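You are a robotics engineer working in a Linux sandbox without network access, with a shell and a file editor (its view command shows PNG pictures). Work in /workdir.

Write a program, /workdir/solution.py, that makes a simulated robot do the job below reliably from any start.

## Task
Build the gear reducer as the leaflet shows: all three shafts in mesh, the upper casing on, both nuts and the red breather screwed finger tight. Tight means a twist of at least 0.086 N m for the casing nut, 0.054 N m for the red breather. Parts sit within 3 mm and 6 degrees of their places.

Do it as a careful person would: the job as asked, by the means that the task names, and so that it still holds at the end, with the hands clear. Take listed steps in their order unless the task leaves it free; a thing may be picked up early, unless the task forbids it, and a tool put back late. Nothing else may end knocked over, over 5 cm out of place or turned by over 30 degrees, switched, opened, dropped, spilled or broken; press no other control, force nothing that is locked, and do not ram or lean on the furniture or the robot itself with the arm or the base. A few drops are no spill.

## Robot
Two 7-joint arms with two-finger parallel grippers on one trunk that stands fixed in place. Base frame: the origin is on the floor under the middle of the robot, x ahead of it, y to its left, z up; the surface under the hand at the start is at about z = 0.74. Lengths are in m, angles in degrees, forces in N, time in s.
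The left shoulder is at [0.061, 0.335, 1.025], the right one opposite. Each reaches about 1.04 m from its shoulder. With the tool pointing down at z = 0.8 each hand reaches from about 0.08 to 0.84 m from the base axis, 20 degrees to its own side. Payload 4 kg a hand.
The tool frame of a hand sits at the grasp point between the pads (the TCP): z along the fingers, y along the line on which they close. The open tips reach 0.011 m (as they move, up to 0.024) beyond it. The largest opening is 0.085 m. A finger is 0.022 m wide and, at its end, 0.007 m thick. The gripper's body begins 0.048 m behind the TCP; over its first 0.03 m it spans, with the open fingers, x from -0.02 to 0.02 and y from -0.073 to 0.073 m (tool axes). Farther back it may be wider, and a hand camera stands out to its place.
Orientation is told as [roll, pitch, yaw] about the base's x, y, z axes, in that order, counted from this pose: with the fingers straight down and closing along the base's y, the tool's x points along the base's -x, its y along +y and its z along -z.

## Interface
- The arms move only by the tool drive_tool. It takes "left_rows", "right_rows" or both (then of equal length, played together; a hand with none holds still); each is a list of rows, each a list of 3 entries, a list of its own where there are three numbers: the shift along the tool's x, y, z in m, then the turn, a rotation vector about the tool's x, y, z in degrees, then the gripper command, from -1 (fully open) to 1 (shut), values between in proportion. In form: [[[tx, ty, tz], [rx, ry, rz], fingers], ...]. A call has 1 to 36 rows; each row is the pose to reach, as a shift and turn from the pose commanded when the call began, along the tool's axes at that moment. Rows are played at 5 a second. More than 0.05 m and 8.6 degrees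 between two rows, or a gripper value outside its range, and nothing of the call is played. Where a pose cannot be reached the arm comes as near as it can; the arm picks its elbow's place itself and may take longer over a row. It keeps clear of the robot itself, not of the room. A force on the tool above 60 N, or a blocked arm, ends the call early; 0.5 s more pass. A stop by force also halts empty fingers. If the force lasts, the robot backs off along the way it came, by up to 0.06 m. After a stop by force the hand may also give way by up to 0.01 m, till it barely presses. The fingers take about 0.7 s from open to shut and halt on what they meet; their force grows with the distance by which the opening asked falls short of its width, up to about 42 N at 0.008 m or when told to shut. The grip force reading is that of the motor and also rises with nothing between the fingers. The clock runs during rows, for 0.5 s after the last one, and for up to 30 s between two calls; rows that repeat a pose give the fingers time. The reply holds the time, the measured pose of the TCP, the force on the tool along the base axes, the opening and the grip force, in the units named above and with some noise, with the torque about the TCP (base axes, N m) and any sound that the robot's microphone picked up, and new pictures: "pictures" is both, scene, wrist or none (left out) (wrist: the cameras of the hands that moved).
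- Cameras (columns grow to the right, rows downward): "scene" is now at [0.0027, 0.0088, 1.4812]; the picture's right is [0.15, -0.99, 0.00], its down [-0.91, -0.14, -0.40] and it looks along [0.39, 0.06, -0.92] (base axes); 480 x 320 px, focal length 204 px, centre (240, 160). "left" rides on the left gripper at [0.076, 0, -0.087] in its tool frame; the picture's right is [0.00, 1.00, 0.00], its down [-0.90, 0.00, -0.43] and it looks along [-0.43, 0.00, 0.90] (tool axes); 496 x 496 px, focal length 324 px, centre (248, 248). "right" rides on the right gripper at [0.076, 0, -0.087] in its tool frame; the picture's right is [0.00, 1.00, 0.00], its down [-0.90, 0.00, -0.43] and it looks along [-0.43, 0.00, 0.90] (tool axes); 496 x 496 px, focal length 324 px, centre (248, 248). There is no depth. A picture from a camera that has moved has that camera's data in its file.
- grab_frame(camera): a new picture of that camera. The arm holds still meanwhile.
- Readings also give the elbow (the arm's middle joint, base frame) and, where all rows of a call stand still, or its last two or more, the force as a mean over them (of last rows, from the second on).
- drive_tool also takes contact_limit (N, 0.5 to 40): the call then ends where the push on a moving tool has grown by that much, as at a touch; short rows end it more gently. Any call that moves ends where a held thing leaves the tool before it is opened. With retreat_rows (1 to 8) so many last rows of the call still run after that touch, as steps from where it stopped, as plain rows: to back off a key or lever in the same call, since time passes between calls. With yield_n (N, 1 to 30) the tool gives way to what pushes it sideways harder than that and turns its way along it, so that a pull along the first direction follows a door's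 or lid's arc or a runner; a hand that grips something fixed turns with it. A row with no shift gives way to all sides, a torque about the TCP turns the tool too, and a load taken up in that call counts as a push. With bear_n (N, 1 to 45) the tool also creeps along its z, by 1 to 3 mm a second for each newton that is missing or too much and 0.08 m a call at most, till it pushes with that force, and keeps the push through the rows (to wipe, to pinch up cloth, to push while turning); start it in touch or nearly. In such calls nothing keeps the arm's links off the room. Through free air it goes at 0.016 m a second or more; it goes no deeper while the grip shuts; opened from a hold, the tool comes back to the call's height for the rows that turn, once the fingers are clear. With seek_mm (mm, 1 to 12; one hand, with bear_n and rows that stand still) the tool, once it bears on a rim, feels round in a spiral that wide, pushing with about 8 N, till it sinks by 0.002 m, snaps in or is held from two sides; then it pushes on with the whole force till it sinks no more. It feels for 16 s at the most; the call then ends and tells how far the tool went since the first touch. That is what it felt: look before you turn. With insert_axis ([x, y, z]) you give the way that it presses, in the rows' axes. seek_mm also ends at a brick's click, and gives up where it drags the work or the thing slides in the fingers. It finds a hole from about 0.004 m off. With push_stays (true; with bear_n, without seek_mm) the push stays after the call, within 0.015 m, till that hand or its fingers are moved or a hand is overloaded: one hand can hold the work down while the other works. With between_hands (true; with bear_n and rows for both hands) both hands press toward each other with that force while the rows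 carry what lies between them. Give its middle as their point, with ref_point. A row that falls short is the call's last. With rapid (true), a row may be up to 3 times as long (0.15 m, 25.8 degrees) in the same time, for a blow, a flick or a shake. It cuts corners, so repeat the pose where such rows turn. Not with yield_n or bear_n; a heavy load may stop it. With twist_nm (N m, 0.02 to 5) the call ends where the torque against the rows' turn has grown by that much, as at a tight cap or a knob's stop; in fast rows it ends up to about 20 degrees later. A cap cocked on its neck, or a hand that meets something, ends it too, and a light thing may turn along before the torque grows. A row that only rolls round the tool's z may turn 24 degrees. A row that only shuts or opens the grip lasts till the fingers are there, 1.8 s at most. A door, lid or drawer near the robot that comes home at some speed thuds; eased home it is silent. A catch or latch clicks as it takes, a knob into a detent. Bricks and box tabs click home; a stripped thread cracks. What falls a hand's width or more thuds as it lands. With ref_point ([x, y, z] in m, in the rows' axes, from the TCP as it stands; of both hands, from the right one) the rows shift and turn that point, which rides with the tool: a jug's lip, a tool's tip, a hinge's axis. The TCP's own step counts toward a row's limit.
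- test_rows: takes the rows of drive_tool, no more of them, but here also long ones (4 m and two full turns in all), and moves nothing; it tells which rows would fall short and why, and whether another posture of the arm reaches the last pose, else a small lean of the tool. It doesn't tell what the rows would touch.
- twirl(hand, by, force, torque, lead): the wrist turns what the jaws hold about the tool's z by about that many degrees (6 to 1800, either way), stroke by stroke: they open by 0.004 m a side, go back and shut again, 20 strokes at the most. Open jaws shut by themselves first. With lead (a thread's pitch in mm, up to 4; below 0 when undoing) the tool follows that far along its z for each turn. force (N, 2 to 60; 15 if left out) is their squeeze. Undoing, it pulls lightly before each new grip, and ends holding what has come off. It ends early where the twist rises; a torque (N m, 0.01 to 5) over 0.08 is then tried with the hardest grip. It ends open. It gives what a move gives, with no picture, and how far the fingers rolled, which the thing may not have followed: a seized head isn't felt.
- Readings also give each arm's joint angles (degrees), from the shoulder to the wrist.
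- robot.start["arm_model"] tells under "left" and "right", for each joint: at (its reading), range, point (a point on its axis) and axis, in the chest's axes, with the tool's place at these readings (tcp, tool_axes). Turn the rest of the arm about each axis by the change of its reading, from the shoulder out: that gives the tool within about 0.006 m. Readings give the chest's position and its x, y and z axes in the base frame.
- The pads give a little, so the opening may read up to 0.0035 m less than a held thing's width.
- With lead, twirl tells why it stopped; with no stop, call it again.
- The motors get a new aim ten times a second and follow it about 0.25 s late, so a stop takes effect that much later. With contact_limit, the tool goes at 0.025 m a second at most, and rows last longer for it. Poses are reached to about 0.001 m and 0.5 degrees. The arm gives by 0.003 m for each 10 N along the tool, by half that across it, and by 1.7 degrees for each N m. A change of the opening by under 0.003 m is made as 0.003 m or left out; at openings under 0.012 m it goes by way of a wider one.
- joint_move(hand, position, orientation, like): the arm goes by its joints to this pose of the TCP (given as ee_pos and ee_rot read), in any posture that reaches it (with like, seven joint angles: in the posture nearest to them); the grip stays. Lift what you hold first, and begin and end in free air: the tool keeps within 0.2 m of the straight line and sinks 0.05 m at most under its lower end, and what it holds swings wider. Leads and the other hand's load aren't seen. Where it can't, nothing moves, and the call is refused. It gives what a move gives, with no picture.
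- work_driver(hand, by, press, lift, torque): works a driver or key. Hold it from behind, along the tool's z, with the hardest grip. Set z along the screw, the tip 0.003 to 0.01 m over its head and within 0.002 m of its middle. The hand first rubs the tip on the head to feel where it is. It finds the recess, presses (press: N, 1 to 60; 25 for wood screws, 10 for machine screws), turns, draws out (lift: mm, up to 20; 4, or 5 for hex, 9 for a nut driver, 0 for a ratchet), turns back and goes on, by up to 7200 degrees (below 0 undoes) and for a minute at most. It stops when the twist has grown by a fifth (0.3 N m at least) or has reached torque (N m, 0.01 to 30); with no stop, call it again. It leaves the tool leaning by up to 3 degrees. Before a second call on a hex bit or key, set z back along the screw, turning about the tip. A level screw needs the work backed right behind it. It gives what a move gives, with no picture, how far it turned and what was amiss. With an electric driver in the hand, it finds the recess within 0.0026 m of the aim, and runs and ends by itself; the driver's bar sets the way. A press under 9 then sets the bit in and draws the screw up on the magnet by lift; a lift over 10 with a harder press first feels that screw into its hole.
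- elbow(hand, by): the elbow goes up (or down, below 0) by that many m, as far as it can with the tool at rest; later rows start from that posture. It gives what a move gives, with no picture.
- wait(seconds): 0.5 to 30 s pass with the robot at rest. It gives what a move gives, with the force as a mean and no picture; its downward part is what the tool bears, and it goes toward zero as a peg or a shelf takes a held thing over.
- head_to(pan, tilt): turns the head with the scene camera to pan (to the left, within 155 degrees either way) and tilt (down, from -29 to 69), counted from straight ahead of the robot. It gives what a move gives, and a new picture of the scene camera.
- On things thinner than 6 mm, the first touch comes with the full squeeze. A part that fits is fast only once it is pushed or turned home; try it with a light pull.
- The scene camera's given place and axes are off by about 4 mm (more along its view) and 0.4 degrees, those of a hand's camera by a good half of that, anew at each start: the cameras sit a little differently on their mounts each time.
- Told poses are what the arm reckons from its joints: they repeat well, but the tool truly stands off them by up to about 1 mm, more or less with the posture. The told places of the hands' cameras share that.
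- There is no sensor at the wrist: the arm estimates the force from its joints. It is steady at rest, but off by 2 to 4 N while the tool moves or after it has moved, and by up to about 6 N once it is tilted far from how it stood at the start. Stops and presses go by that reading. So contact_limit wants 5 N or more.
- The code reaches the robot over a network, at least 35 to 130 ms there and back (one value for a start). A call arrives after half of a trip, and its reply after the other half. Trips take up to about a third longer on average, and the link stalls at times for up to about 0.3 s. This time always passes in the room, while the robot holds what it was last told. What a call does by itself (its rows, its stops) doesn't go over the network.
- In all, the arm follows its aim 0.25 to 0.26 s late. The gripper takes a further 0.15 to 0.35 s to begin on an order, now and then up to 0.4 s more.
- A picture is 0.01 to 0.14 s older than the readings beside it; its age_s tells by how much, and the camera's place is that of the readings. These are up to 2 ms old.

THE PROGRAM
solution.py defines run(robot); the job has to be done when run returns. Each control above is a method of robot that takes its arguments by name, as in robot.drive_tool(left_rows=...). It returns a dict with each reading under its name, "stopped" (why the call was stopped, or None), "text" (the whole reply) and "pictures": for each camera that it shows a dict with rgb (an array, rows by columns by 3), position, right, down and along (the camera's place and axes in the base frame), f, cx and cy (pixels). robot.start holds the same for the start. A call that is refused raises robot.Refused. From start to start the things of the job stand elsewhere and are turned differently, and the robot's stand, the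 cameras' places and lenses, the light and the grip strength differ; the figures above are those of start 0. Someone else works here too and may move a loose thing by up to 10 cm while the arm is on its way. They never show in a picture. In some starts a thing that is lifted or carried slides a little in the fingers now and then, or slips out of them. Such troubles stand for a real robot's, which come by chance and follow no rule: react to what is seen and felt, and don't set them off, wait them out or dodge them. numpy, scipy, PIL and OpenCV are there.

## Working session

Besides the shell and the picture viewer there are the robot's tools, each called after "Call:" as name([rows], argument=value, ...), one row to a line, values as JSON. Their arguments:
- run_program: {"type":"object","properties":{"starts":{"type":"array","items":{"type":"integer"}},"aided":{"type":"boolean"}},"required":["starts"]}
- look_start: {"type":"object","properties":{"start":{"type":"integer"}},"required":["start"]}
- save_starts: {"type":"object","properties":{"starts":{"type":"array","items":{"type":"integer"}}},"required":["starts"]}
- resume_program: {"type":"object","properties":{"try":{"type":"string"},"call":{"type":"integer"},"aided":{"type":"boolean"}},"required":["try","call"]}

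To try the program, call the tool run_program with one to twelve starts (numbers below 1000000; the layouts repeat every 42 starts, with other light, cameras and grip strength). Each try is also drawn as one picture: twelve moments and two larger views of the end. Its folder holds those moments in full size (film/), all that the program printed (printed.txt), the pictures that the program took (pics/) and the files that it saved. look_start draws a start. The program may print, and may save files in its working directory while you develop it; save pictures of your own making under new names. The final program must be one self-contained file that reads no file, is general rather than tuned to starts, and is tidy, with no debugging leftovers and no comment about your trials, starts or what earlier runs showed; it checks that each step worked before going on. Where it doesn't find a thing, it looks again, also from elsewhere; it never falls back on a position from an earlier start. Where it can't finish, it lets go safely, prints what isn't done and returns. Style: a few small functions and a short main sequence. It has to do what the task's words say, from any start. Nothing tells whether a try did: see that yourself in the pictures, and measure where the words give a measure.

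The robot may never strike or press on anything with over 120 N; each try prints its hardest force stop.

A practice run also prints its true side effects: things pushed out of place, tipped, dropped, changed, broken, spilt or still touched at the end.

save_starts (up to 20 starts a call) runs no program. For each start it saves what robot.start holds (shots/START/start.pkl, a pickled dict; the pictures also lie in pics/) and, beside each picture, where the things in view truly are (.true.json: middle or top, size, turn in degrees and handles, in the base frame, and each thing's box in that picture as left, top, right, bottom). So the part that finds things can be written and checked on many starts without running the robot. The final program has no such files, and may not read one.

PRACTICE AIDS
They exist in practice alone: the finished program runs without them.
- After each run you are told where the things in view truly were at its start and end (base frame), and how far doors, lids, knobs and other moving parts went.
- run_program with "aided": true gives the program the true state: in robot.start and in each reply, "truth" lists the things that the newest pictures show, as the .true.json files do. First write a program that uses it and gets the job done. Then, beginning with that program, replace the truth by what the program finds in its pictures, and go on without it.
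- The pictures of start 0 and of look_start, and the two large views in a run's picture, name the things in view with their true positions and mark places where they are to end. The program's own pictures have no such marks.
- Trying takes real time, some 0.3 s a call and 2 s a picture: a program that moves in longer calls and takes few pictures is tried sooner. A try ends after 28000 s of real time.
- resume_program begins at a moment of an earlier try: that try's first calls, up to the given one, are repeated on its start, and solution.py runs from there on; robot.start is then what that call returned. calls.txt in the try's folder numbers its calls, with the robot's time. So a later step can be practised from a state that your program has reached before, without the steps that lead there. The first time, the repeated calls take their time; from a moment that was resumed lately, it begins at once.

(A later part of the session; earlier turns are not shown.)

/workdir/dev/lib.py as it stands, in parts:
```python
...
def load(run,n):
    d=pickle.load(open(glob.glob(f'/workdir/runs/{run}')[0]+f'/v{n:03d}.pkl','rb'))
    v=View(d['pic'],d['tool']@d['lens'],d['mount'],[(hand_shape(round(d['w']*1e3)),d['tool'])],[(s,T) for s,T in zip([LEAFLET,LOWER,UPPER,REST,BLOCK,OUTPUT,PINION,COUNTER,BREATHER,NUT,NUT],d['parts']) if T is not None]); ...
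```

```bash
cd /workdir && sed -n 1300,1750p solution.py
```

```text
        part.misses.append(part.T)
        raise Failed(f"the {part.name} is out of reach")
    if doubtful:
        reconsider(job, part, views)
    settle(job, part, views)
    return views


def true_up(job, base, views):
    """Corrects the pose of a thing that stands level by a little, to where these views show it."""
    start = base.T if base.anchor is None else base.anchor
    T, scores = refine(base.shape, start, views, (2, 2, 1.5, 0.01, 0.01, 1), (4, 3, 2, 1.5, 1, 1), job.obstacles(base))
    if scores.max() < SEEN:
        raise Failed(f"the {base.name} is not where it was")
    base.T = T


# ---------------------------------------------------------------- taking and placing

def reach_for(job, arm, part, grip):
    """Brings the open fingers round the part, with a last look on the way; gives the grip as it then is."""
    job.tried.append(grip.T)
    part.handled = True
    arm.go(*way_over(job, arm, backed(grip.T, HOVER)))
    arm.raise_elbow()
    view = arm.picture()
    sight, slack = frame(view.T[:3, 0], part.T[:3, 3] - view.eye), (2, 2, 0.2, 0.3, 0.3, 2)
    T, scores = refine(part.shape, part.T, [view], slack, (5, 3, 2, 1.5, 1), job.obstacles(part), sight)
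    if scores[0] < 0.8 * SEEN:
        raise Failed(f"the {part.name} is not where it was")
    grip, part.T = Grip(T @ inv(part.T) @ grip.T, grip.width), T
    arm.fingers(grip.width + PLAY)
    arm.go(backed(grip.T, 0.02))
    if arm.feel(grip.T) > 2.5 * MM:
        raise Failed(f"the fingers met something on the way to the {part.name}")
    return grip


def pick(job, arm, part, grip):
    """Takes the part and lifts it a little."""
    grip = reach_for(job, arm, part, grip)
    arm.fingers(0)
    if abs(arm.width - grip.width + MM) > 4 * MM:
        raise Failed(f"the fingers missed the {part.name}")
    arm.load = Load(part, inv(arm.T) @ part.T, grip)
    arm.go(shifted(arm.T, Z * 0.014), step=0.007)
    check_load(arm, arm.picture())


def check_load(arm, view):
    """Sees where the part now sits in the hand; its depth, tilt and turn are taken anew only if it has moved."""
    shape, expected, along = arm.load.part.shape, arm.T @ arm.load.held, arm.T[:3, 2]

    def fit(slack, slid=0, turn=0):
        start = nudged(expected, np.r_[along * slid * MM, along * turn * DEG])
        T, scores = refine(shape, start, [view], slack, FINE, axes=arm.T[:3, :3])
        return scores[0] - abs(slid) / 160 - abs(turn) / 400, T

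    score, T = fit((1, 0.3, 0.1, 0.5, 0.5, 1))
    if score < SEEN or gap(T, expected)[0] > 1.5 * MM or gap(T, expected)[1] > 2 * DEG:
        moves = (0, 0), (8, 0), (-8, 0), (0, 20), (0, -20)
        score, T = ranked([(score, T), *(fit((5, 0.5, 5, 1, 15, 2), *move) for move in moves)])[0]
    if score < SEEN:
        raise Failed(f"the {arm.load.part.name} has shifted in the fingers")
    arm.load.held = inv(arm.T) @ T


def release(arm):
    """Opens the fingers a little and draws them back."""
    if arm.load:
        arm.load.part.T, arm.load = arm.T @ arm.load.held, None
    arm.fingers(min(arm.width + PLAY, OPEN))
    arm.go(backed(arm.T, HOVER), step=0.015)


def set_down(job, arm, target):
    carry(job, arm, shifted(target, Z * 0.015))
    arm.feel(shifted(target, -Z * 4 * MM), 7, 2 * MM)
    release(arm)


def roomy_spots(job, part):
    """Some bare spots with room for the part, from other things and from the bench's edge; the handiest first."""
    edges = np.vstack([place(T, shape.points[::5])[:, :2] for shape, T in job.obstacles(part)])
    inland = np.minimum(job.spots - job.spots.min(0), job.spots.max(0) - job.spots)[:, :2].min(1)
    room = np.minimum([norm(edges - spot[:2], axis=1).min() for spot in job.spots], inland) - part.shape.radius
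    cost = [abs(spot[0] - 0.47) + 0.3 * norm(spot - part.T[:3, 3]) + 0.2 * abs(spot[1]) - 2 * min(wide, 0.08)
            for spot, wide in zip(job.spots, room)]
    return [job.spots[k] for k in np.argsort(cost) if room[k] > 0.015][:40:4]


def laid(shape, T, spot):
    """T lowered onto the bench at the spot, in twelve turns."""
    low = pose((*spot[:2], T[2, 3] - over_bench(shape, T)), T[:3, :3])
    return [turned(low, Z * yaw * DEG) for yaw in range(0, 360, 30)]


def better_places(job, part, will_do):
    """Ways to lay the part down: at rest where it will do; else just in the open, tipped towards its rest."""
    spots, rest, level = roomy_spots(job, part), lying(part.shape, *part.rests[0]), part.rests[0][0] == 0
    for spot in spots:
        ends = list(filter(will_do, laid(part.shape, rest, spot)))
        yield lambda held: [end for T in ends for end in (spun(T, held, [0]) if level else most_upright(T, held))]
    up = swing(part.T[:3, 2], Z)
    for tip in [up - unit(up) * tilt for tilt in np.radians([30, 45, 120]) if level and tilt < norm(up)] + [0 * up]:
        ends = [T for spot in spots[:2] for T in laid(part.shape, turned(part.T, tip), spot)]
        yield lambda held: [T @ inv(held) for T in ends]


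def draw_near(job, part):
    """Rakes the upper casing towards the robot between open fingers, which are rolled so as to reach farther."""
    inward, tips = unit(part.T[:3, 1] * (1, 1, 0)) * -np.sign(part.T[0, 1]), place(part.T, Z * 0.018)
    rakes = [Grip(turned(grip.T, np.cross(Z, inward) * roll * DEG, tips), grip.width)
             for roll in (10, 18) for grip in pinches(tips, inward, 0.07, 0, [0])]
    for way in (0.05, 0.025):
        end = shifted(part.T, inward * way)
        room = clearance((part.shape, end), job.obstacles(part), 0) > 0
        plan = room and best_plan(job, part, rakes, lambda held: [end @ inv(held)])
        if plan:
            arm, grip, _ = plan
            reach_for(job, arm, part, grip)
            arm.feel(shifted(arm.T, inward * (way + 0.012)), 15)
            part.T = end
            return release(arm)
    raise Failed(f"the {part.name} is out of reach")


def relay(job, part, any_grips, grips, goals):
    """Lays the part down where, and turned so that, one of the grips can take it to its goal."""
    def will_do(T):
        return all(any(plans(job, part, U, grips(U), goals)) for U in (turned(T, Z * off) for off in (0, 0.15, -0.15)))

    takes = possible_grips(job, part, any_grips(part.T))
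    for places in better_places(job, part, will_do) if takes else ():
        plan = best_plan(job, part, takes, places)
        if plan:
            arm, grip, target = plan
            end = target @ inv(grip.T) @ part.T
            pick(job, arm, part, grip)
            return set_down(job, arm, end @ inv(arm.load.held))
    if part is job.upper and part.T[2, 2] > 0.95:
        return draw_near(job, part)
    raise Failed(f"no way was found to take the {part.name}")


def fetch(job, part, grips, goals, any_grips):
    """Picks the part up for one of its goals, after laying it better if need be; gives the arm and its target."""
    for _ in range(4):
        inspect(job, part, doubtful=part.handled)
        plan = best_plan(job, part, grips(part.T), goals)
        if plan:
            pick(job, plan[0], part, plan[1])
            return plan[0], plan[2]
        relay(job, part, any_grips, grips, goals)
    raise Failed(f"the {part.name} could not be laid so that it can be taken")


def aim(job, arm, base):
    """From above the goal: sees where the part sits in the hand, and where its base stands."""
    view = arm.picture()
    check_load(arm, view)
    arm.load.part.T = arm.T @ arm.load.held
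    true_up(job, base, [view])


def lower_onto(job, arm, base, target, target_of, clear, slack):
    """Lowers the load to target_of(pose in the hand, attempt), aiming anew whenever it stops short.

    A load that keeps stopping just short has slid down in the fingers, and is home all the same.
    """
    carry(job, arm, shifted(target, Z * (clear + 0.012)))
    for attempt in range(4):
        aim(job, arm, base)
        target = target_of(arm.load.held, attempt)
        arm.go(shifted(target, Z * clear), step=0.004)
        arm.feel(shifted(target, -Z * 2 * MM), 10, 2.5 * MM)
        if arm.T[2, 3] - target[2, 3] < min(slack + attempt * 1.5 * MM, 6 * MM):
            return
        arm.go(shifted(target, Z * (clear + 0.012)), step=0.006)
    raise Failed(f"the {arm.load.part.name} would not go down into its place")


def sits_at(part, goal, distance=2 * MM, angle=3 * DEG):
    """Whether the part was last seen at the goal; a round one may be turned about its axis."""
    if part.T is None:
        return False
    apart, turn = gap(part.T, goal)
    return apart < distance and (norm(swing(part.T[:3, 2], goal[:3, 2])) if part.period else turn) < angle


# ---------------------------------------------------------------- shafts and upper casing

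def bearing_grips(T):
    return end_grips(T, 0, 0.056, -5.5 * MM, LEANS)


def seat_of(job, shaft):
    x, facing = {job.output: (SEATS[0], 90), job.counter: (SEATS[1], -90), job.pinion: (SEATS[2], -90)}[shaft]
    return job.lower.T @ pose((x * MM, 0, 0), rot(X * facing * DEG))


def seat_shaft(job, part):
    gear_width, clear = (0.034, 0.023) if part is job.pinion else (0.064, 0.034)

    def any_grips(T):
        return bearing_grips(T) + [grip for depth, doubt in ((13, 0.2), (6, 0.8))
                                   for grip in side_grips(T, 9 * MM, gear_width, depth * MM, LEANS, doubt)]

    def goals(held):
        return most_upright(seat_of(job, part), held)

    def target_of(held, attempt):
        return goals(held)[0] @ held @ pose(R=rot(Z * (0, 7, -7, 3)[attempt] * DEG)) @ inv(held)

    arm = None
    if not sits_at(part, seat_of(job, part)):
        arm, target = fetch(job, part, bearing_grips, goals, any_grips)
        lower_onto(job, arm, job.lower, target, target_of, clear, 2 * MM)
        release(arm)
    views = inspect(job, part, arm)
    true_up(job, job.lower, views)
    for shaft in [shaft for shaft in (job.output, job.counter, job.pinion) if shaft.fitted or shaft is part]:
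        shaft.fitted = False
        settle(job, shaft, views)
        if not sits_at(shaft, seat_of(job, shaft)):
            raise Failed(f"the {shaft.name} is not in its seat")
        shaft.fitted = True


def hood_grips(T):
    return [grip for lean in (0, 10, -10, 20, -20)
            for grip in pinches(place(T, Z * 0.02), T[:3, 1], 0.048, -0.011 * np.sin(abs(lean) * DEG), [lean])]


def wall_grips(T):
    """Grips for an upper casing that may lie on its side or its back."""
    walls = [pinches(place(T, (x * MM, side * 0.033, 0.009)), T[:3, 2], 0.0185, 7 * MM, [0], 0.3)
             for x in (14.5, -30.5) for side in BOTH]
    return sum(walls, hood_grips(T) + pinches(place(T, Z * 0.009), T[:3, 1], 0.066, 5 * MM, LEANS, 0.3))


def close_casing(job, part):
    def target_of(held, attempt):
        return job.lower.T @ pose((0, (0, 0, 0.7, -0.7)[attempt] * MM, 0)) @ inv(held)

    arm = None
    if not sits_at(part, job.lower.T):
        arm, target = fetch(job, part, hood_grips, lambda held: spun(job.lower.T, held, [0]), wall_grips)
        lower_onto(job, arm, job.lower, target, target_of, 0.036, 2 * MM)
        release(arm)
    true_up(job, job.lower, inspect(job, part, arm))
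    if not sits_at(part, job.lower.T):
        raise Failed("the upper casing is not down on the lower one")
    part.T, part.fitted = levelled(pose((*part.T[:2, 3], job.lower.T[2, 3]), part.T[:3, :3])), True


# ---------------------------------------------------------------- nuts and breather

LEAD = 1.5 * MM
LEVER, LEAST_TORQUE = 7.5 * MM, 0.14


def nut_grips(T):
    return side_grips(T, 0, 0.017, 2.5 * MM, [0]) if abs(T[2, 2]) > 0.95 else []


def any_nut_grips(T):
    return [grip for depth, doubt in ((2.5 * MM, 0), (-1.5 * MM, 0.8)) for grip in
            side_grips(T, 0, 0.017, depth, LEANS, doubt) + end_grips(T, 0, 0.01, depth, LEANS, doubt)]


def head_grips(T):
    return side_grips(T, 0, 0.02, -2.5 * MM, [0]) if T[2, 2] > 0.95 else []


def cap_grips(T, leans=(45, -45, 37, -37, 53, -53)):
    return side_grips(shifted(T, -Z * 0.5 * MM), 10.5 * MM, 0.02, 0, leans if T[2, 2] < 0.5 else LEANS)


def any_breather_grips(T):
    steep = side_grips(T, 10.5 * MM, 0.02, 4 * MM, LEANS[:3])
    return steep + cap_grips(T, LEANS[3:]) + end_grips(T, 6 * MM, 0.026, 3 * MM, LEANS, 0.5)


def start_thread(job, arm, target, spot):
    """Sets the load on its thread, and turns it under a light push until it holds against a light pull."""
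    part, target = arm.load.part, shifted(target, Z * 0.02)
    wind = arm.sign * arm.solve([target])[0][0, 6] + 75 * DEG
    carry(job, arm, turned(target, Z * wind, place(job.lower.T, spot)))
    for _ in range(4):
        aim(job, arm, job.lower)
        centre = place(job.lower.T, spot)
        upright = pose(arm.T[:3, 3], downward(lean_and_yaw(arm.T[:3, :3])[1]))
        target = shifted(upright, centre - (upright @ arm.load.held)[:3, 3])
        arm.go(shifted(target, Z * 4 * MM), step=0.004)
        arm.feel(shifted(target, -Z * 4 * MM), 7, 1.5 * MM)
        arm.drive([turned(arm.aim, -Z * turn * DEG, centre) for turn in range(0, 151, 10)], bear_n=5)
        down = arm.T
        left = arm.feel(shifted(down, Z * 6 * MM), 6, MM)
        if left > 2.5 * MM:
            arm.drive([down] * 2)
            part.T, arm.load = levelled(pose(centre - Z * LEAD, (arm.T @ arm.load.held)[:3, :3])), None
            return
        arm.go(shifted(arm.T, Z * 0.014), shifted(target, Z * 0.02))
    raise Failed(f"the thread of the {part.name} would not catch")


def tighten(job, arm, part, grip, seat_height, torque):
    """Turns the part until it takes the torque twice, the second time at once; the fingers sink with it.

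    A weak grip would ride round the corners, so less torque is asked of it.
    """
    axis, above, stops = arm.T[:2, 3], grip.T[2, 3] - part.T[2, 3], 0
    arm.fingers(0)
    torque = float(np.clip(arm.reply[arm.side + "_grip_force"] * LEVER, LEAST_TORQUE, torque))
    for _ in range(10):
        arm.fingers(grip.width + PLAY)
        arm.go(pose((*axis, part.T[2, 3] + above), downward(lean_and_yaw(arm.T[:3, :3])[1])), step=2 * MM)
        arm.read(job.robot.twirl(hand=arm.side, by=180 if stops else 540, lead=LEAD / MM, torque=torque, force=20))
        rolled, stopped = arm.reply["fingers rolled"], "torque" in (arm.reply["stopped"] or "")
        part.T = raised(shifted(part.T, -Z * LEAD * rolled / 360), seat_height)
        if stopped and stops and rolled < 20:
            return
        stops += stopped
    raise Failed(f"the {part.name} does not get tight")


def seat_as_seen(job, part, spot, arm=None):
    """Looks closely at the part and at the casing; gives the pose of that spot of the casing."""
    true_up(job, job.lower, inspect(job, part, arm))
    return job.lower.T @ pose(spot)


def on_thread(job, part, spot):
    """Whether a close look shows the part on its thread already."""
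    if part.T is None or norm(part.T[:3, 3] - place(job.lower.T, spot)) > 0.02:
        return False
    seat = seat_as_seen(job, part, spot)
    return norm((part.T - seat)[:2, 3]) < 3.5 * MM and sits_at(part, seat, 0.012, 10 * DEG)


def screw_on(job, part, grips, any_grips, spot, travel, torque):
    """Screws the part down to its spot on the casing, from that far above it."""
    if on_thread(job, part, spot):
        plan = best_plan(job, part, grips(part.T), lambda held: spun(part.T, held, [0]))
        if not plan:
            raise Failed(f"the {part.name} is out of reach")
        arm = plan[0]
        reach_for(job, arm, part, plan[1])
    else:
        start = job.lower.T @ pose(spot + Z * travel)
        arm, target = fetch(job, part, grips, lambda held: spun(start, held, range(0, 360, 30)), any_grips)
        start_thread(job, arm, target, spot + Z * travel)
    tighten(job, arm, part, grips(part.T)[0], place(job.lower.T, spot)[2], torque)
    release(arm)
    seat = seat_as_seen(job, part, spot, arm)
    if not sits_at(part, seat, 2.5 * MM, 6 * DEG):
        raise Failed(f"the {part.name} is not down on its seat")
    part.fitted = True


def screw_nut(job, part):
    spot = np.array([STUDS[job.nuts.index(part)], 0, BOSS + 5]) * MM
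    screw_on(job, part, nut_grips, any_nut_grips, spot, 9 * MM, 0.22)


def stand_breather(job):
    """Stands the breather in the plug block, so that it can be taken from above."""
    def goals(held):
        return spun(job.block.T, held, range(0, 360, 15))

    def target_of(held, attempt):
        along_sight = unit(arm.T[:3, 2] * (1, 1, 0)) * (0, 0, 2.2, -2.2)[attempt] * MM
        return levelled(pose(job.block.T[:3, 3] + along_sight, (arm.T @ held)[:3, :3])) @ inv(held)

    part = job.breather
    inspect(job, job.block)
    arm, target = fetch(job, part, cap_grips, goals, any_breather_grips)
    lower_onto(job, arm, job.block, target, target_of, 0.011, 5.5 * MM)
    release(arm)
    part.T = levelled(pose(job.block.T[:3, 3], part.T[:3, :3]))


def screw_breather(job, part):
    spot = np.array([VENT_X, 0, VENT_Z]) * MM
    holes = [job.lower.T @ pose(spot), *[job.block.T] * (job.block.T is not None)]
    if not any(sits_at(part, hole, 0.009, 12 * DEG) for hole in holes):
        stand_breather(job)
    screw_on(job, part, head_grips, head_grips, spot, 7 * MM, 0.18)


# ---------------------------------------------------------------- the sequence

def put_down(job, arm):
    """Lays down a load that may have slid: under the hand if the bench is bare there, else where it was taken."""
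    load, held = arm.load, arm.load.held
    caught_anew = abs(arm.width - load.grip.width) > 5 * MM
    sag = np.clip(load.part.shape.radius * caught_anew, 0.015, 0.06)

    def lowered():
        return shifted(arm.T, -Z * (over_bench(load.part.shape, arm.T @ held) + 4 * MM))

    bodies = hand_at(lowered(), OPEN), (load.part.shape, lowered() @ held)
    if min(clearance(body, job.obstacles(load.part), 0) for body in bodies) < MARGIN:
        load.held = inv(arm.T) @ shifted(arm.T @ held, -Z * sag)
        with suppress(Failed):
            carry(job, arm, shifted(load.grip.T, Z * (sag + 0.015)))
        load.held = held
    if arm.width > 3 * MM:
        arm.feel(lowered(), 7, 2 * MM)


def let_go(job):
    """Puts down what a hand still holds, and takes both hands out of the way."""
    for arm in sorted(job.arms, key=lambda arm: arm.T[2, 3]):
        arm.read(job.robot.wait(seconds=0.5))
        if arm.load and arm.width > 3 * MM:
            put_down(job, arm)
        if arm.load or (arm.opening < OPEN and free_heights(job, arm, [arm.T], BENCH)[0] > arm.T[2, 3]):
            with suppress(Failed):
                release(arm)
        park(job, arm)


def attempt(job, step, part, again):
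    """Does a step; after a mishap it first lets go and looks at the bench anew. Says whether it worked."""
    try:
        if again:
            let_go(job)
            if job.lower.fitted:
                look_around(job)
        step(job, part)
        return True
    except (Failed, job.robot.Refused, ValueError, IndexError) as why:
        print(why)
        return False


def run(robot):
    job = Job(robot)
    steps = {job.lower: get_bearings, job.output: seat_shaft, job.counter: seat_shaft, job.pinion: seat_shaft,
             job.upper: close_casing, job.nuts[0]: screw_nut, job.nuts[1]: screw_nut, job.breather: screw_breather}
    worked, tries = True, dict.fromkeys(steps, 0)
    while (todo := [part for part in steps if not part.fitted]) and tries[todo[0]] < TRIES:
        tries[todo[0]] += 1
        worked = attempt(job, steps[todo[0]], todo[0], again=not worked)
    try:
        let_go(job)
    except (Failed, robot.Refused) as why:
        print(why)
    print("Not done: " + ", ".join(part.name for part in todo) if todo else "The gear reducer is built.")
```

Call:
run_program(starts=[36,37,38,39,40,41])

```text
start 36: the program ran to its end; ended at 1323 s after 480 calls; force stops 0; side effects: none; picture: runs/053_start36/film.png
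truly, at the start (base frame, m): output shaft middle [0.682, 0.091, 0.762], turned 87.0 degrees; countershaft middle [0.678, 0.328, 0.772], turned -149.0 degrees; pinion shaft middle [0.495, 0.348, 0.782], turned -81.0 degrees; upper casing middle [0.634, -0.396, 0.764], turned -123.0 degrees; casing nut middle [0.439, -0.19, 0.745], turned 55.0 degrees; casing nut middle [0.691, 0.029, 0.745], turned -7.0 degrees; red breather middle [0.435, -0.391, 0.75], turned 46.0 degrees; shaft rest middle [0.521, 0.273, 0.758], turned -81.0 degrees; plug block middle [0.495, -0.33, 0.746], turned -90.0 degrees
truly, at the end (base frame, m): output shaft middle [0.545, -0.045, 0.794], turned -90.0 degrees; pinion shaft middle [0.516, 0.045, 0.794], turned -90.0 degrees; upper casing middle [0.53, -0.008, 0.818], turned -90.0 degrees; casing nut middle [0.53, 0.092, 0.821], turned -158.0 degrees; casing nut middle [0.53, -0.108, 0.821], turned 103.0 degrees; red breather middle [0.53, -0.022, 0.848], turned 52.0 degrees; plug block middle [0.495, -0.33, 0.746], turned -90.0 degrees; shaft rest middle [0.521, 0.273, 0.758], turned -81.0 degrees
the left arm: stopped in row 7 (left hand): the held thing left the tool
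The gear reducer is built.

start 37: the program ran to its end; ended at 1202 s after 457 calls; force stops 0; side effects: none; picture: runs/053_start37/film.png
truly, at the start (base frame, m): output shaft middle [0.424, 0.019, 0.771], turned -59.0 degrees; countershaft middle [0.603, 0.044, 0.772], turned 102.0 degrees; pinion shaft middle [0.431, 0.261, 0.782], turned -109.0 degrees; upper casing middle [0.632, -0.325, 0.764], turned -62.0 degrees; casing nut middle [0.61, -0.024, 0.745], turned 176.0 degrees; casing nut middle [0.348, -0.223, 0.745], turned 163.0 degrees; red breather middle [0.299, -0.411, 0.75], turned -1.0 degrees; plug block middle [0.445, -0.43, 0.746], turned -90.0 degrees; shaft rest middle [0.418, 0.182, 0.758], turned -109.0 degrees
truly, at the end (base frame, m): pinion shaft middle [0.466, -0.055, 0.794], turned -90.0 degrees; upper casing middle [0.48, -0.108, 0.818], turned -90.0 degrees; casing nut middle [0.48, -0.008, 0.821], turned -23.0 degrees; plug block middle [0.445, -0.43, 0.746], turned -90.0 degrees
the upper casing is not where it was
The gear reducer is built.

start 38: the program ran to its end; ended at 1195 s after 416 calls; force stops 0; side effects: none; picture: runs/053_start38/film.png
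truly, at the start (base frame, m): output shaft middle [0.626, 0.146, 0.762], turned -109.0 degrees; countershaft middle [0.33, 0.3, 0.772], turned 172.0 degrees; pinion shaft middle [0.443, 0.47, 0.782], turned -87.0 degrees; upper casing middle [0.581, -0.184, 0.764], turned -120.0 degrees; casing nut middle [0.297, -0.334, 0.745], turned -51.0 degrees; casing nut middle [0.307, 0.065, 0.745], turned -61.0 degrees; red breather middle [0.267, -0.227, 0.75], turned 48.0 degrees; plug block middle [0.395, -0.23, 0.746], turned -90.0 degrees; shaft rest middle [0.461, 0.393, 0.758], turned -87.0 degrees
truly, at the end (base frame, m): output shaft middle [0.445, 0.055, 0.794], turned -90.0 degrees; pinion shaft middle [0.417, 0.145, 0.794], turned -90.0 degrees; upper casing middle [0.43, 0.092, 0.818], turned -90.0 degrees; casing nut middle [0.43, 0.192, 0.821], turned 25.0 degrees; casing nut middle [0.43, -0.008, 0.821], turned 77.0 degrees; red breather middle [0.43, 0.078, 0.848], turned -152.0 degrees; shaft rest middle [0.461, 0.393, 0.758], turned -87.0 degrees
The gear reducer is built.

start 39: the program ran to its end; ended at 1316 s after 473 calls; force stops 0; side effects: none; picture: runs/053_start39/film.png
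truly, at the start (base frame, m): output shaft middle [0.271, -0.081, 0.762], turned 89.0 degrees; countershaft middle [0.502, -0.017, 0.772], turned -71.0 degrees; pinion shaft middle [0.426, 0.323, 0.782], turned -65.0 degrees; upper casing middle [0.57, -0.404, 0.764], turned -100.0 degrees; casing nut middle [0.569, 0.034, 0.745], turned 132.0 degrees; casing nut middle [0.41, -0.29, 0.745], turned 32.0 degrees; red breather middle [0.616, -0.17, 0.75], turned -68.0 degrees; shaft rest middle [0.471, 0.258, 0.758], turned -65.0 degrees; leaflet middle [0.798, -0.087, 0.873], turned -97.0 degrees; plug block middle [0.395, -0.38, 0.746], turned -90.0 degrees
truly, at the end (base frame, m): output shaft middle [0.446, -0.095, 0.794], turned -90.0 degrees; pinion shaft middle [0.417, -0.005, 0.794], turned -90.0 degrees; upper casing middle [0.43, -0.058, 0.818], turned -90.0 degrees; casing nut middle [0.43, 0.042, 0.821], turned 155.0 degrees; red breather middle [0.43, -0.072, 0.848], turned 56.0 degrees; plug block middle [0.395, -0.38, 0.746], turned -90.0 degrees; shaft rest middle [0.471, 0.258, 0.758], turned -65.0 degrees
the countershaft is not where it was
The gear reducer is built.

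start 40: the program ran to its end; ended at 1393 s after 570 calls; force stops 0; side effects: none; picture: runs/053_start40/film.png
truly, at the start (base frame, m): output shaft middle [0.378, 0.197, 0.762], turned -20.0 degrees; countershaft middle [0.603, -0.035, 0.766], turned -176.0 degrees; pinion shaft middle [0.644, 0.34, 0.782], turned -114.0 degrees; upper casing middle [0.623, -0.416, 0.764], turned 67.0 degrees; casing nut middle [0.382, 0.101, 0.745], turned 42.0 degrees; casing nut middle [0.587, -0.051, 0.745], turned 157.0 degrees; red breather middle [0.35, -0.167, 0.75], turned 101.0 degrees; shaft rest middle [0.624, 0.263, 0.758], turned -114.0 degrees; plug block middle [0.445, -0.33, 0.746], turned -90.0 degrees; leaflet middle [0.866, -0.075, 0.873], turned -84.0 degrees
truly, at the end (base frame, m): output shaft middle [0.495, -0.045, 0.794], turned -90.0 degrees; pinion shaft middle [0.467, 0.045, 0.794], turned -90.0 degrees; upper casing middle [0.48, -0.008, 0.818], turned -90.0 degrees; casing nut middle [0.48, -0.108, 0.821], turned 96.0 degrees; casing nut middle [0.48, 0.092, 0.821], turned -34.0 degrees; red breather middle [0.48, -0.022, 0.848], turned -9.0 degrees; plug block middle [0.445, -0.33, 0.746], turned -90.0 degrees
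the upper casing is not where it was
The gear reducer is built.

start 41: the program ran to its end; ended at 1158 s after 392 calls; force stops 0; side effects: none; picture: runs/053_start41/film.png
truly, at the start (base frame, m): output shaft middle [0.362, 0.261, 0.762], turned -55.0 degrees; countershaft middle [0.705, 0.063, 0.772], turned 18.0 degrees; pinion shaft middle [0.571, 0.359, 0.782], turned -106.0 degrees; upper casing middle [0.585, -0.205, 0.764], turned -14.0 degrees; casing nut middle [0.336, 0.055, 0.745], turned -33.0 degrees; casing nut middle [0.647, -0.05, 0.745], turned 45.0 degrees; red breather middle [0.525, -0.32, 0.75], turned 62.0 degrees; shaft rest middle [0.562, 0.28, 0.758], turned -106.0 degrees; plug block middle [0.445, -0.33, 0.746], turned -90.0 degrees
truly, at the end (base frame, m): output shaft middle [0.495, -0.045, 0.794], turned -90.0 degrees; pinion shaft middle [0.466, 0.045, 0.794], turned -90.0 degrees; upper casing middle [0.48, -0.008, 0.818], turned -90.0 degrees; casing nut middle [0.48, 0.092, 0.821], turned 46.0 degrees; red breather middle [0.48, -0.022, 0.848], turned -125.0 degrees; plug block middle [0.446, -0.33, 0.746], turned -90.0 degrees
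The gear reducer is built.
```

View /workdir/runs/053_start37/film.png

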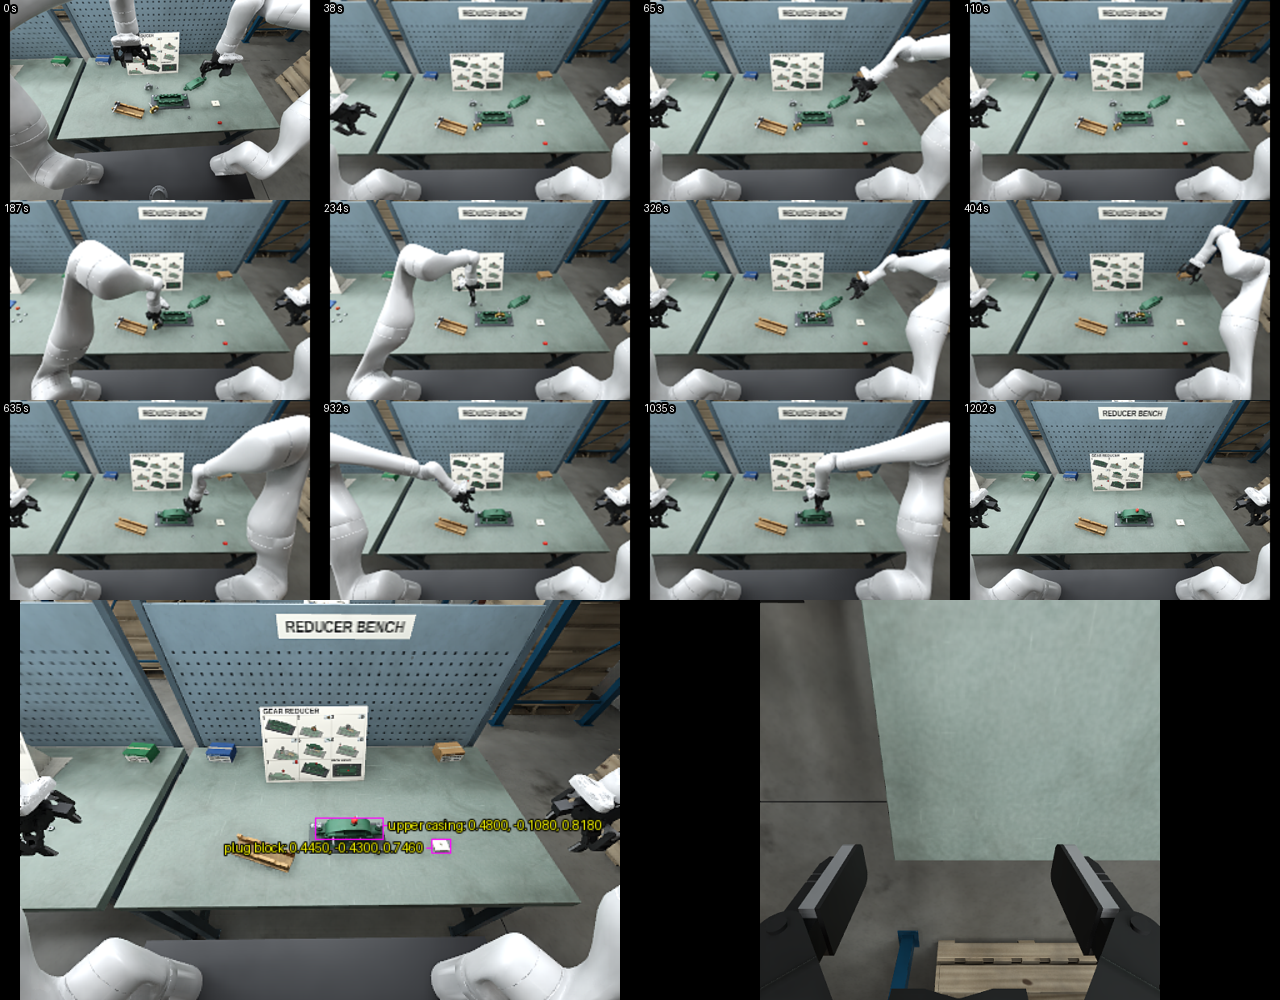

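```bash
cd /workdir && ls runs/053_start37 runs/053_start37/film; ls runs/053_start37/pics | wc -l; cat dev/pm.py; for s in 36 37 38 39 40 41; do echo == $s; grep -i twirl runs/053_start$s/calls.txt | cut -c1-260; done
```

```text
runs/053_start37:
calls.txt
film
film.png
pics
printed.txt
solution.py

runs/053_start37/film:
00_0s.png
01_38s.png
02_65s.png
03_110s.png
04_187s.png
05_234s.png
06_326s.png
07_404s.png
08_635s.png
09_932s.png
10_1035s.png
11_1202s.png
220
import sys,glob,json,cv2,numpy as np
run,cols,x,y,z,half,lo,hi=sys.argv[1],int(sys.argv[2]),*map(float,sys.argv[3:7]),int(sys.argv[7]),int(sys.argv[8])
ims=[]
for f in sorted(glob.glob(f'/workdir/runs/{run}/pics/*.png'),key=lambda f:int(f.split('/')[-1].split('_')[0])):
    n=int(f.split('/')[-1].split('_')[0])
    if not lo<=n<=hi or 'scene' in f: continue
    c=json.load(open(f[:-3]+'json')); d=np.array([x,y,z])-c['position']
    q=np.array([d@c['right'],d@c['down'],d@c['along']])
    if q[2]<0.02: continue
    u,v=q[:2]/q[2]*c['f']+(c['cx'],c['cy'])
    if not(5<u<490 and 5<v<490): continue
    r=half*c['f']/q[2]; s=100/r
    im=cv2.warpAffine(cv2.imread(f),np.array([[s,0,100-s*u],[0,s,100-s*v]]),(200,200),flags=cv2.INTER_CUBIC)
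    cv2.putText(im,f.split('/')[-1][:-4],(2,12),0,0.45,(0,255,255),1); ims.append(im)
ims=ims[:36]
while len(ims)%cols: ims.append(np.zeros((200,200,3),np.uint8))
cv2.imwrite('/workdir/dev/m.png',np.vstack([np.hstack(ims[i:i+cols]) for i in range(0,len(ims),cols)]))
== 36
331 669.8 s twirl
334 717.1 s twirl
337 764.2 s twirl
340 792.8 s twirl
343 806.1 s twirl
380 916.1 s twirl
383 963.3 s twirl
386 1010.7 s twirl
389 1039.4 s twirl
392 1052.8 s twirl
460 1213.3 s twirl
463 1261.0 s twirl
466 1290.1 s twirl
469 1303.6 s twirl
== 37
306 540.6 s twirl
309 587.5 s twirl
312 635.1 s twirl
315 665.0 s twirl
318 679.0 s twirl
355 788.4 s twirl
358 836.4 s twirl
361 883.7 s twirl
364 912.8 s twirl
367 926.8 s twirl
437 1093.4 s twirl
440 1140.4 s twirl
443 1169.9 s twirl
446 1183.8 s twirl
== 38
247 499.0 s twirl
250 546.7 s twirl
253 594.8 s twirl
256 623.9 s twirl
259 637.5 s twirl
317 785.2 s twirl
320 833.1 s twirl
323 880.5 s twirl
326 910.4 s twirl
329 924.4 s twirl
396 1087.4 s twirl
399 1134.8 s twirl
402 1164.5 s twirl
405 1178.0 s twirl
== 39
322 650.6 s twirl
325 698.8 s twirl
328 746.4 s twirl
331 774.8 s twirl
334 788.4 s twirl
371 896.8 s twirl
374 944.8 s twirl
377 992.7 s twirl
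380 1021.4 s twirl
383 1035.3 s twirl
453 1206.3 s twirl
456 1254.6 s twirl
459 1284.2 s twirl
462 1297.4 s twirl
== 40
424 751.6 s twirl
427 799.2 s twirl
430 846.2 s twirl
433 874.8 s twirl
436 888.1 s twirl
473 993.1 s twirl
476 1040.5 s twirl
479 1088.5 s twirl
482 1118.2 s twirl
485 1132.4 s twirl
550 1282.6 s twirl
553 1330.2 s twirl
556 1359.1 s twirl
559 1373.0 s twirl
== 41
243 480.1 s twirl
246 528.0 s twirl
249 576.2 s twirl
252 605.4 s twirl
255 618.9 s twirl
292 737.8 s twirl
295 785.8 s twirl
298 833.5 s twirl
301 862.5 s twirl
304 876.4 s twirl
372 1046.3 s twirl
375 1093.7 s twirl
378 1123.4 s twirl
381 1137.4 s twirl
```

```bash
cd /workdir && cat > dev/lastv.py <<'E'
import sys,glob,cv2,numpy as np
rows=[]
for run in sys.argv[1:]:
    fs=sorted([f for f in glob.glob(f'/workdir/runs/{run}/pics/*.png') if 'scene' not in f],key=lambda f:int(f.split('/')[-1].split('_')[0]))
    ims=[]
    for f in fs[-2:]:
        im=cv2.imread(f)[120:376,8:488].copy()
        cv2.putText(im,run+' '+f.split('/')[-1][:-4],(2,14),0,0.5,(0,255,255),1); ims.append(im)
    rows.append(np.hstack(ims))
cv2.imwrite('/workdir/dev/m.png',np.vstack(rows))
E
python3 dev/lastv.py 053_start36 053_start37 053_start38 053_start39 053_start40 053_start41
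```

```text
(no output)
```

View /workdir/dev/m.png

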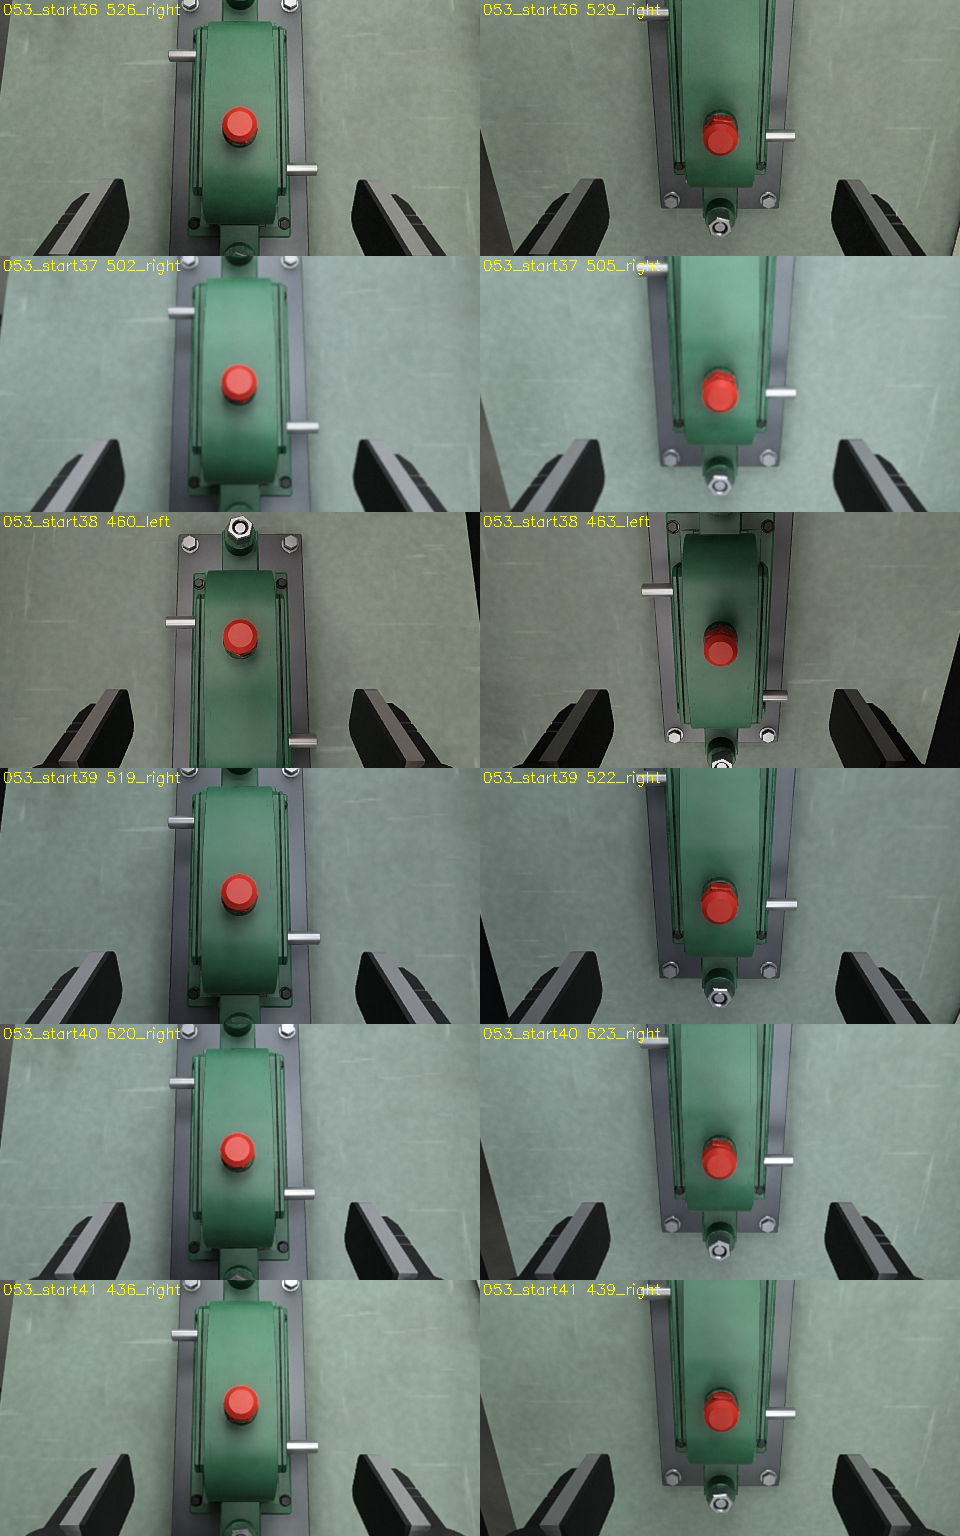

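Call:
run_program(starts=[1001,2002,3003,4004,5005,6006])

```text
start 1001: the program ran to its end; ended at 2674 s after 1304 calls; force stops 0; side effects: none; picture: runs/054_start1001/film.png
truly, at the start (base frame, m): output shaft middle [0.704, 0.234, 0.762], turned 45.0 degrees; countershaft middle [0.425, 0.035, 0.772], turned -136.0 degrees; pinion shaft middle [0.522, 0.233, 0.782], turned -93.0 degrees; upper casing middle [0.619, -0.392, 0.764], turned -108.0 degrees; casing nut middle [0.619, -0.164, 0.745], turned 109.0 degrees; casing nut middle [0.338, -0.267, 0.745], turned -87.0 degrees; red breather middle [0.418, -0.153, 0.75], turned 165.0 degrees; shaft rest middle [0.531, 0.154, 0.758], turned -93.0 degrees; plug block middle [0.495, -0.43, 0.746], turned -90.0 degrees; leaflet middle [0.867, -0.162, 0.873], turned -103.0 degrees
truly, at the end (base frame, m): upper casing middle [0.53, -0.108, 0.818], turned -90.0 degrees; red breather middle [0.53, -0.122, 0.848], turned -11.0 degrees; plug block middle [0.495, -0.43, 0.746], turned -90.0 degrees
the left arm: stopped in row 36 (left hand): the held thing left the tool
the countershaft is not where it was
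the left arm: stopped in row 23 (left hand): the held thing left the tool
the right arm: stopped in row 17 (right hand): the held thing left the tool
the plug block was not found
the plug block was not found
the plug block was not found
the right arm: stopped in row 9 (right hand): the held thing left the tool
The gear reducer is built.

start 2002: the program ran to its end; ended at 1193 s after 417 calls; force stops 0; side effects: none; picture: runs/054_start2002/film.png
truly, at the start (base frame, m): output shaft middle [0.544, 0.061, 0.768], turned 155.0 degrees; countershaft middle [0.364, 0.088, 0.772], turned -73.0 degrees; pinion shaft middle [0.457, 0.332, 0.782], turned -61.0 degrees; upper casing middle [0.605, -0.318, 0.764], turned 140.0 degrees; casing nut middle [0.575, -0.115, 0.745], turned 49.0 degrees; casing nut middle [0.43, -0.308, 0.745], turned 103.0 degrees; red breather middle [0.597, -0.035, 0.75], turned 56.0 degrees; shaft rest middle [0.507, 0.27, 0.758], turned -61.0 degrees; plug block middle [0.445, -0.38, 0.746], turned -90.0 degrees; leaflet middle [0.775, 0.038, 0.873], turned -91.0 degrees
truly, at the end (base frame, m): upper casing middle [0.48, -0.058, 0.818], turned -90.0 degrees; red breather middle [0.48, -0.072, 0.848], turned -138.0 degrees; plug block middle [0.445, -0.38, 0.746], turned -90.0 degrees; shaft rest middle [0.507, 0.27, 0.758], turned -61.0 degrees
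The gear reducer is built.

start 3003: the program ran to its end; ended at 1312 s after 473 calls; force stops 0; side effects: none; picture: runs/054_start3003/film.png
truly, at the start (base frame, m): output shaft middle [0.673, 0.114, 0.762], turned 54.0 degrees; countershaft middle [0.609, 0.001, 0.772], turned 88.0 degrees; pinion shaft middle [0.521, 0.237, 0.782], turned -85.0 degrees; upper casing middle [0.676, -0.412, 0.764], turned 111.0 degrees; casing nut middle [0.469, 0.077, 0.745], turned 90.0 degrees; casing nut middle [0.702, -0.241, 0.745], turned 98.0 degrees; red breather middle [0.473, -0.483, 0.75], turned 2.0 degrees; plug block middle [0.495, -0.43, 0.746], turned -90.0 degrees; shaft rest middle [0.542, 0.161, 0.758], turned -85.0 degrees
truly, at the end (base frame, m): output shaft middle [0.545, -0.145, 0.794], turned -90.0 degrees; pinion shaft middle [0.516, -0.055, 0.794], turned 90.0 degrees; upper casing middle [0.53, -0.108, 0.818], turned -90.0 degrees; casing nut middle [0.53, -0.008, 0.821], turned 114.0 degrees; red breather middle [0.53, -0.122, 0.848], turned 26.0 degrees; plug block middle [0.495, -0.43, 0.746], turned -90.0 degrees
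the left arm: stopped in row 28 (left hand): the held thing left the tool
The gear reducer is built.

start 4004: the program ran to its end; ended at 1181 s after 433 calls; force stops 0; side effects: none; picture: runs/054_start4004/film.png
truly, at the start (base frame, m): output shaft middle [0.281, 0.233, 0.762], turned -108.0 degrees; countershaft middle [0.572, 0.012, 0.772], turned -1.0 degrees; pinion shaft middle [0.493, 0.396, 0.782], turned -108.0 degrees; upper casing middle [0.55, -0.194, 0.764], turned 15.0 degrees; casing nut middle [0.287, 0.079, 0.745], turned -34.0 degrees; red breather middle [0.245, -0.261, 0.75], turned -66.0 degrees; shaft rest middle [0.482, 0.318, 0.758], turned -108.0 degrees; plug block middle [0.395, -0.28, 0.746], turned -90.0 degrees
truly, at the end (base frame, m): output shaft middle [0.445, 0.005, 0.794], turned -90.0 degrees; pinion shaft middle [0.417, 0.095, 0.794], turned -90.0 degrees; upper casing middle [0.431, 0.042, 0.818], turned -90.0 degrees; casing nut middle [0.43, 0.142, 0.821], turned 113.0 degrees; red breather middle [0.431, 0.028, 0.848], turned -167.0 degrees; shaft rest middle [0.482, 0.318, 0.758], turned -108.0 degrees; plug block middle [0.395, -0.28, 0.746], turned -90.0 degrees
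The gear reducer is built.

start 5005: the program ran to its end; ended at 1724 s after 719 calls; force stops 0; side effects: none; picture: runs/054_start5005/film.png
truly, at the start (base frame, m): output shaft middle [0.616, 0.028, 0.762], turned 102.0 degrees; countershaft middle [0.62, 0.153, 0.772], turned -61.0 degrees; pinion shaft middle [0.38, 0.437, 0.782], turned -90.0 degrees; upper casing middle [0.601, -0.238, 0.764], turned -111.0 degrees; casing nut middle [0.329, 0.067, 0.745], turned 159.0 degrees; casing nut middle [0.346, -0.076, 0.745], turned 161.0 degrees; red breather middle [0.361, -0.189, 0.75], turned -94.0 degrees; shaft rest middle [0.393, 0.359, 0.758], turned -90.0 degrees; plug block middle [0.445, -0.28, 0.746], turned -90.0 degrees; leaflet middle [0.834, 0.171, 0.873], turned -84.0 degrees
truly, at the end (base frame, m): upper casing middle [0.48, 0.042, 0.818], turned -90.0 degrees; red breather middle [0.48, 0.028, 0.848], turned -54.0 degrees; shaft rest middle [0.393, 0.359, 0.758], turned -90.0 degrees; plug block middle [0.448, -0.282, 0.746], turned -90.0 degrees
the output shaft has shifted in the fingers
the left arm: stopped in row 27 (left hand): the held thing left the tool
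the left arm: stopped in row 4 (left hand): the held thing left the tool
the left arm: stopped in row 5 (left hand): the held thing left the tool
The gear reducer is built.

start 6006: the program ran to its end; ended at 1757 s after 715 calls; force stops 0; side effects: none; picture: runs/054_start6006/film.png
truly, at the start (base frame, m): output shaft middle [0.351, -0.072, 0.762], turned 177.0 degrees; countershaft middle [0.598, 0.087, 0.772], turned -88.0 degrees; pinion shaft middle [0.477, 0.337, 0.782], turned -74.0 degrees; upper casing middle [0.476, -0.258, 0.764], turned -11.0 degrees; casing nut middle [0.507, -0.432, 0.745], turned 153.0 degrees; casing nut middle [0.344, -0.405, 0.745], turned -161.0 degrees; red breather middle [0.562, -0.348, 0.75], turned -137.0 degrees; plug block middle [0.445, -0.38, 0.746], turned -90.0 degrees; shaft rest middle [0.512, 0.265, 0.758], turned -74.0 degrees; leaflet middle [0.796, 0.038, 0.873], turned -101.0 degrees
truly, at the end (base frame, m): upper casing middle [0.48, -0.058, 0.818], turned -90.0 degrees; red breather middle [0.48, -0.072, 0.848], turned 53.0 degrees; plug block middle [0.446, -0.38, 0.746], turned -90.0 degrees
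the left arm: stopped in row 18 (left hand): the held thing left the tool
the left arm: stopped in row 3 (left hand): the held thing left the tool
the right arm: stopped in row 18 (right hand): the held thing left the tool
The gear reducer is built.
```

```bash
cd /workdir && cat > dev/chk.py <<'E'
import sys,glob,json,cv2,numpy as np
def pics(run):
    fs=[f for f in glob.glob(f'/workdir/runs/{run}/pics/*.png') if 'scene' not in f]
    return sorted(fs,key=lambda f:int(f.split('/')[-1].split('_')[0]))
def crop(f,p,half,maxd=0.26,margin=40):
    c=json.load(open(f[:-3]+'json')); d=np.array(p)-c['position']
    q=np.array([d@c['right'],d@c['down'],d@c['along']])
    if not 0.15<q[2]<maxd: return None
    u,v=q[:2]/q[2]*c['f']+(c['cx'],c['cy'])
    if not(margin<u<496-margin and margin<v<496-margin): return None
    r=half*c['f']/q[2]; s=100/r
    im=cv2.warpAffine(cv2.imread(f),np.array([[s,0,100-s*u],[0,s,100-s*v]]),(200,200),flags=cv2.INTER_CUBIC)
    cv2.putText(im,f.split('/')[-3][9:]+' '+f.split('/')[-1][:-4],(2,12),0,0.45,(0,255,255),1); return im
rows=[]
for a in sys.argv[1:]:
    run,x,y=a.split(','); x,y=float(x),float(y); fs=pics(run)[::-1]; row=[]
    for p in ((x,y+0.1,0.821),(x,y-0.1,0.821),(x,y-0.014,0.848)):
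        ims=[im for im in (crop(f,p,0.025,0.23,200) for f in fs) if im is not None][:2]
        row+=ims+[np.zeros((200,200,3),np.uint8)]*(2-len(ims))
    rows.append(np.hstack(row))
cv2.imwrite('/workdir/dev/m.png',np.vstack(rows))
E
python3 dev/chk.py 054_start1001,0.53,-0.108 054_start2002,0.48,-0.058 054_start3003,0.53,-0.108 054_start4004,0.43,0.042 054_start5005,0.48,0.042 054_start6006,0.48,-0.058
```

```text
(no output)
```

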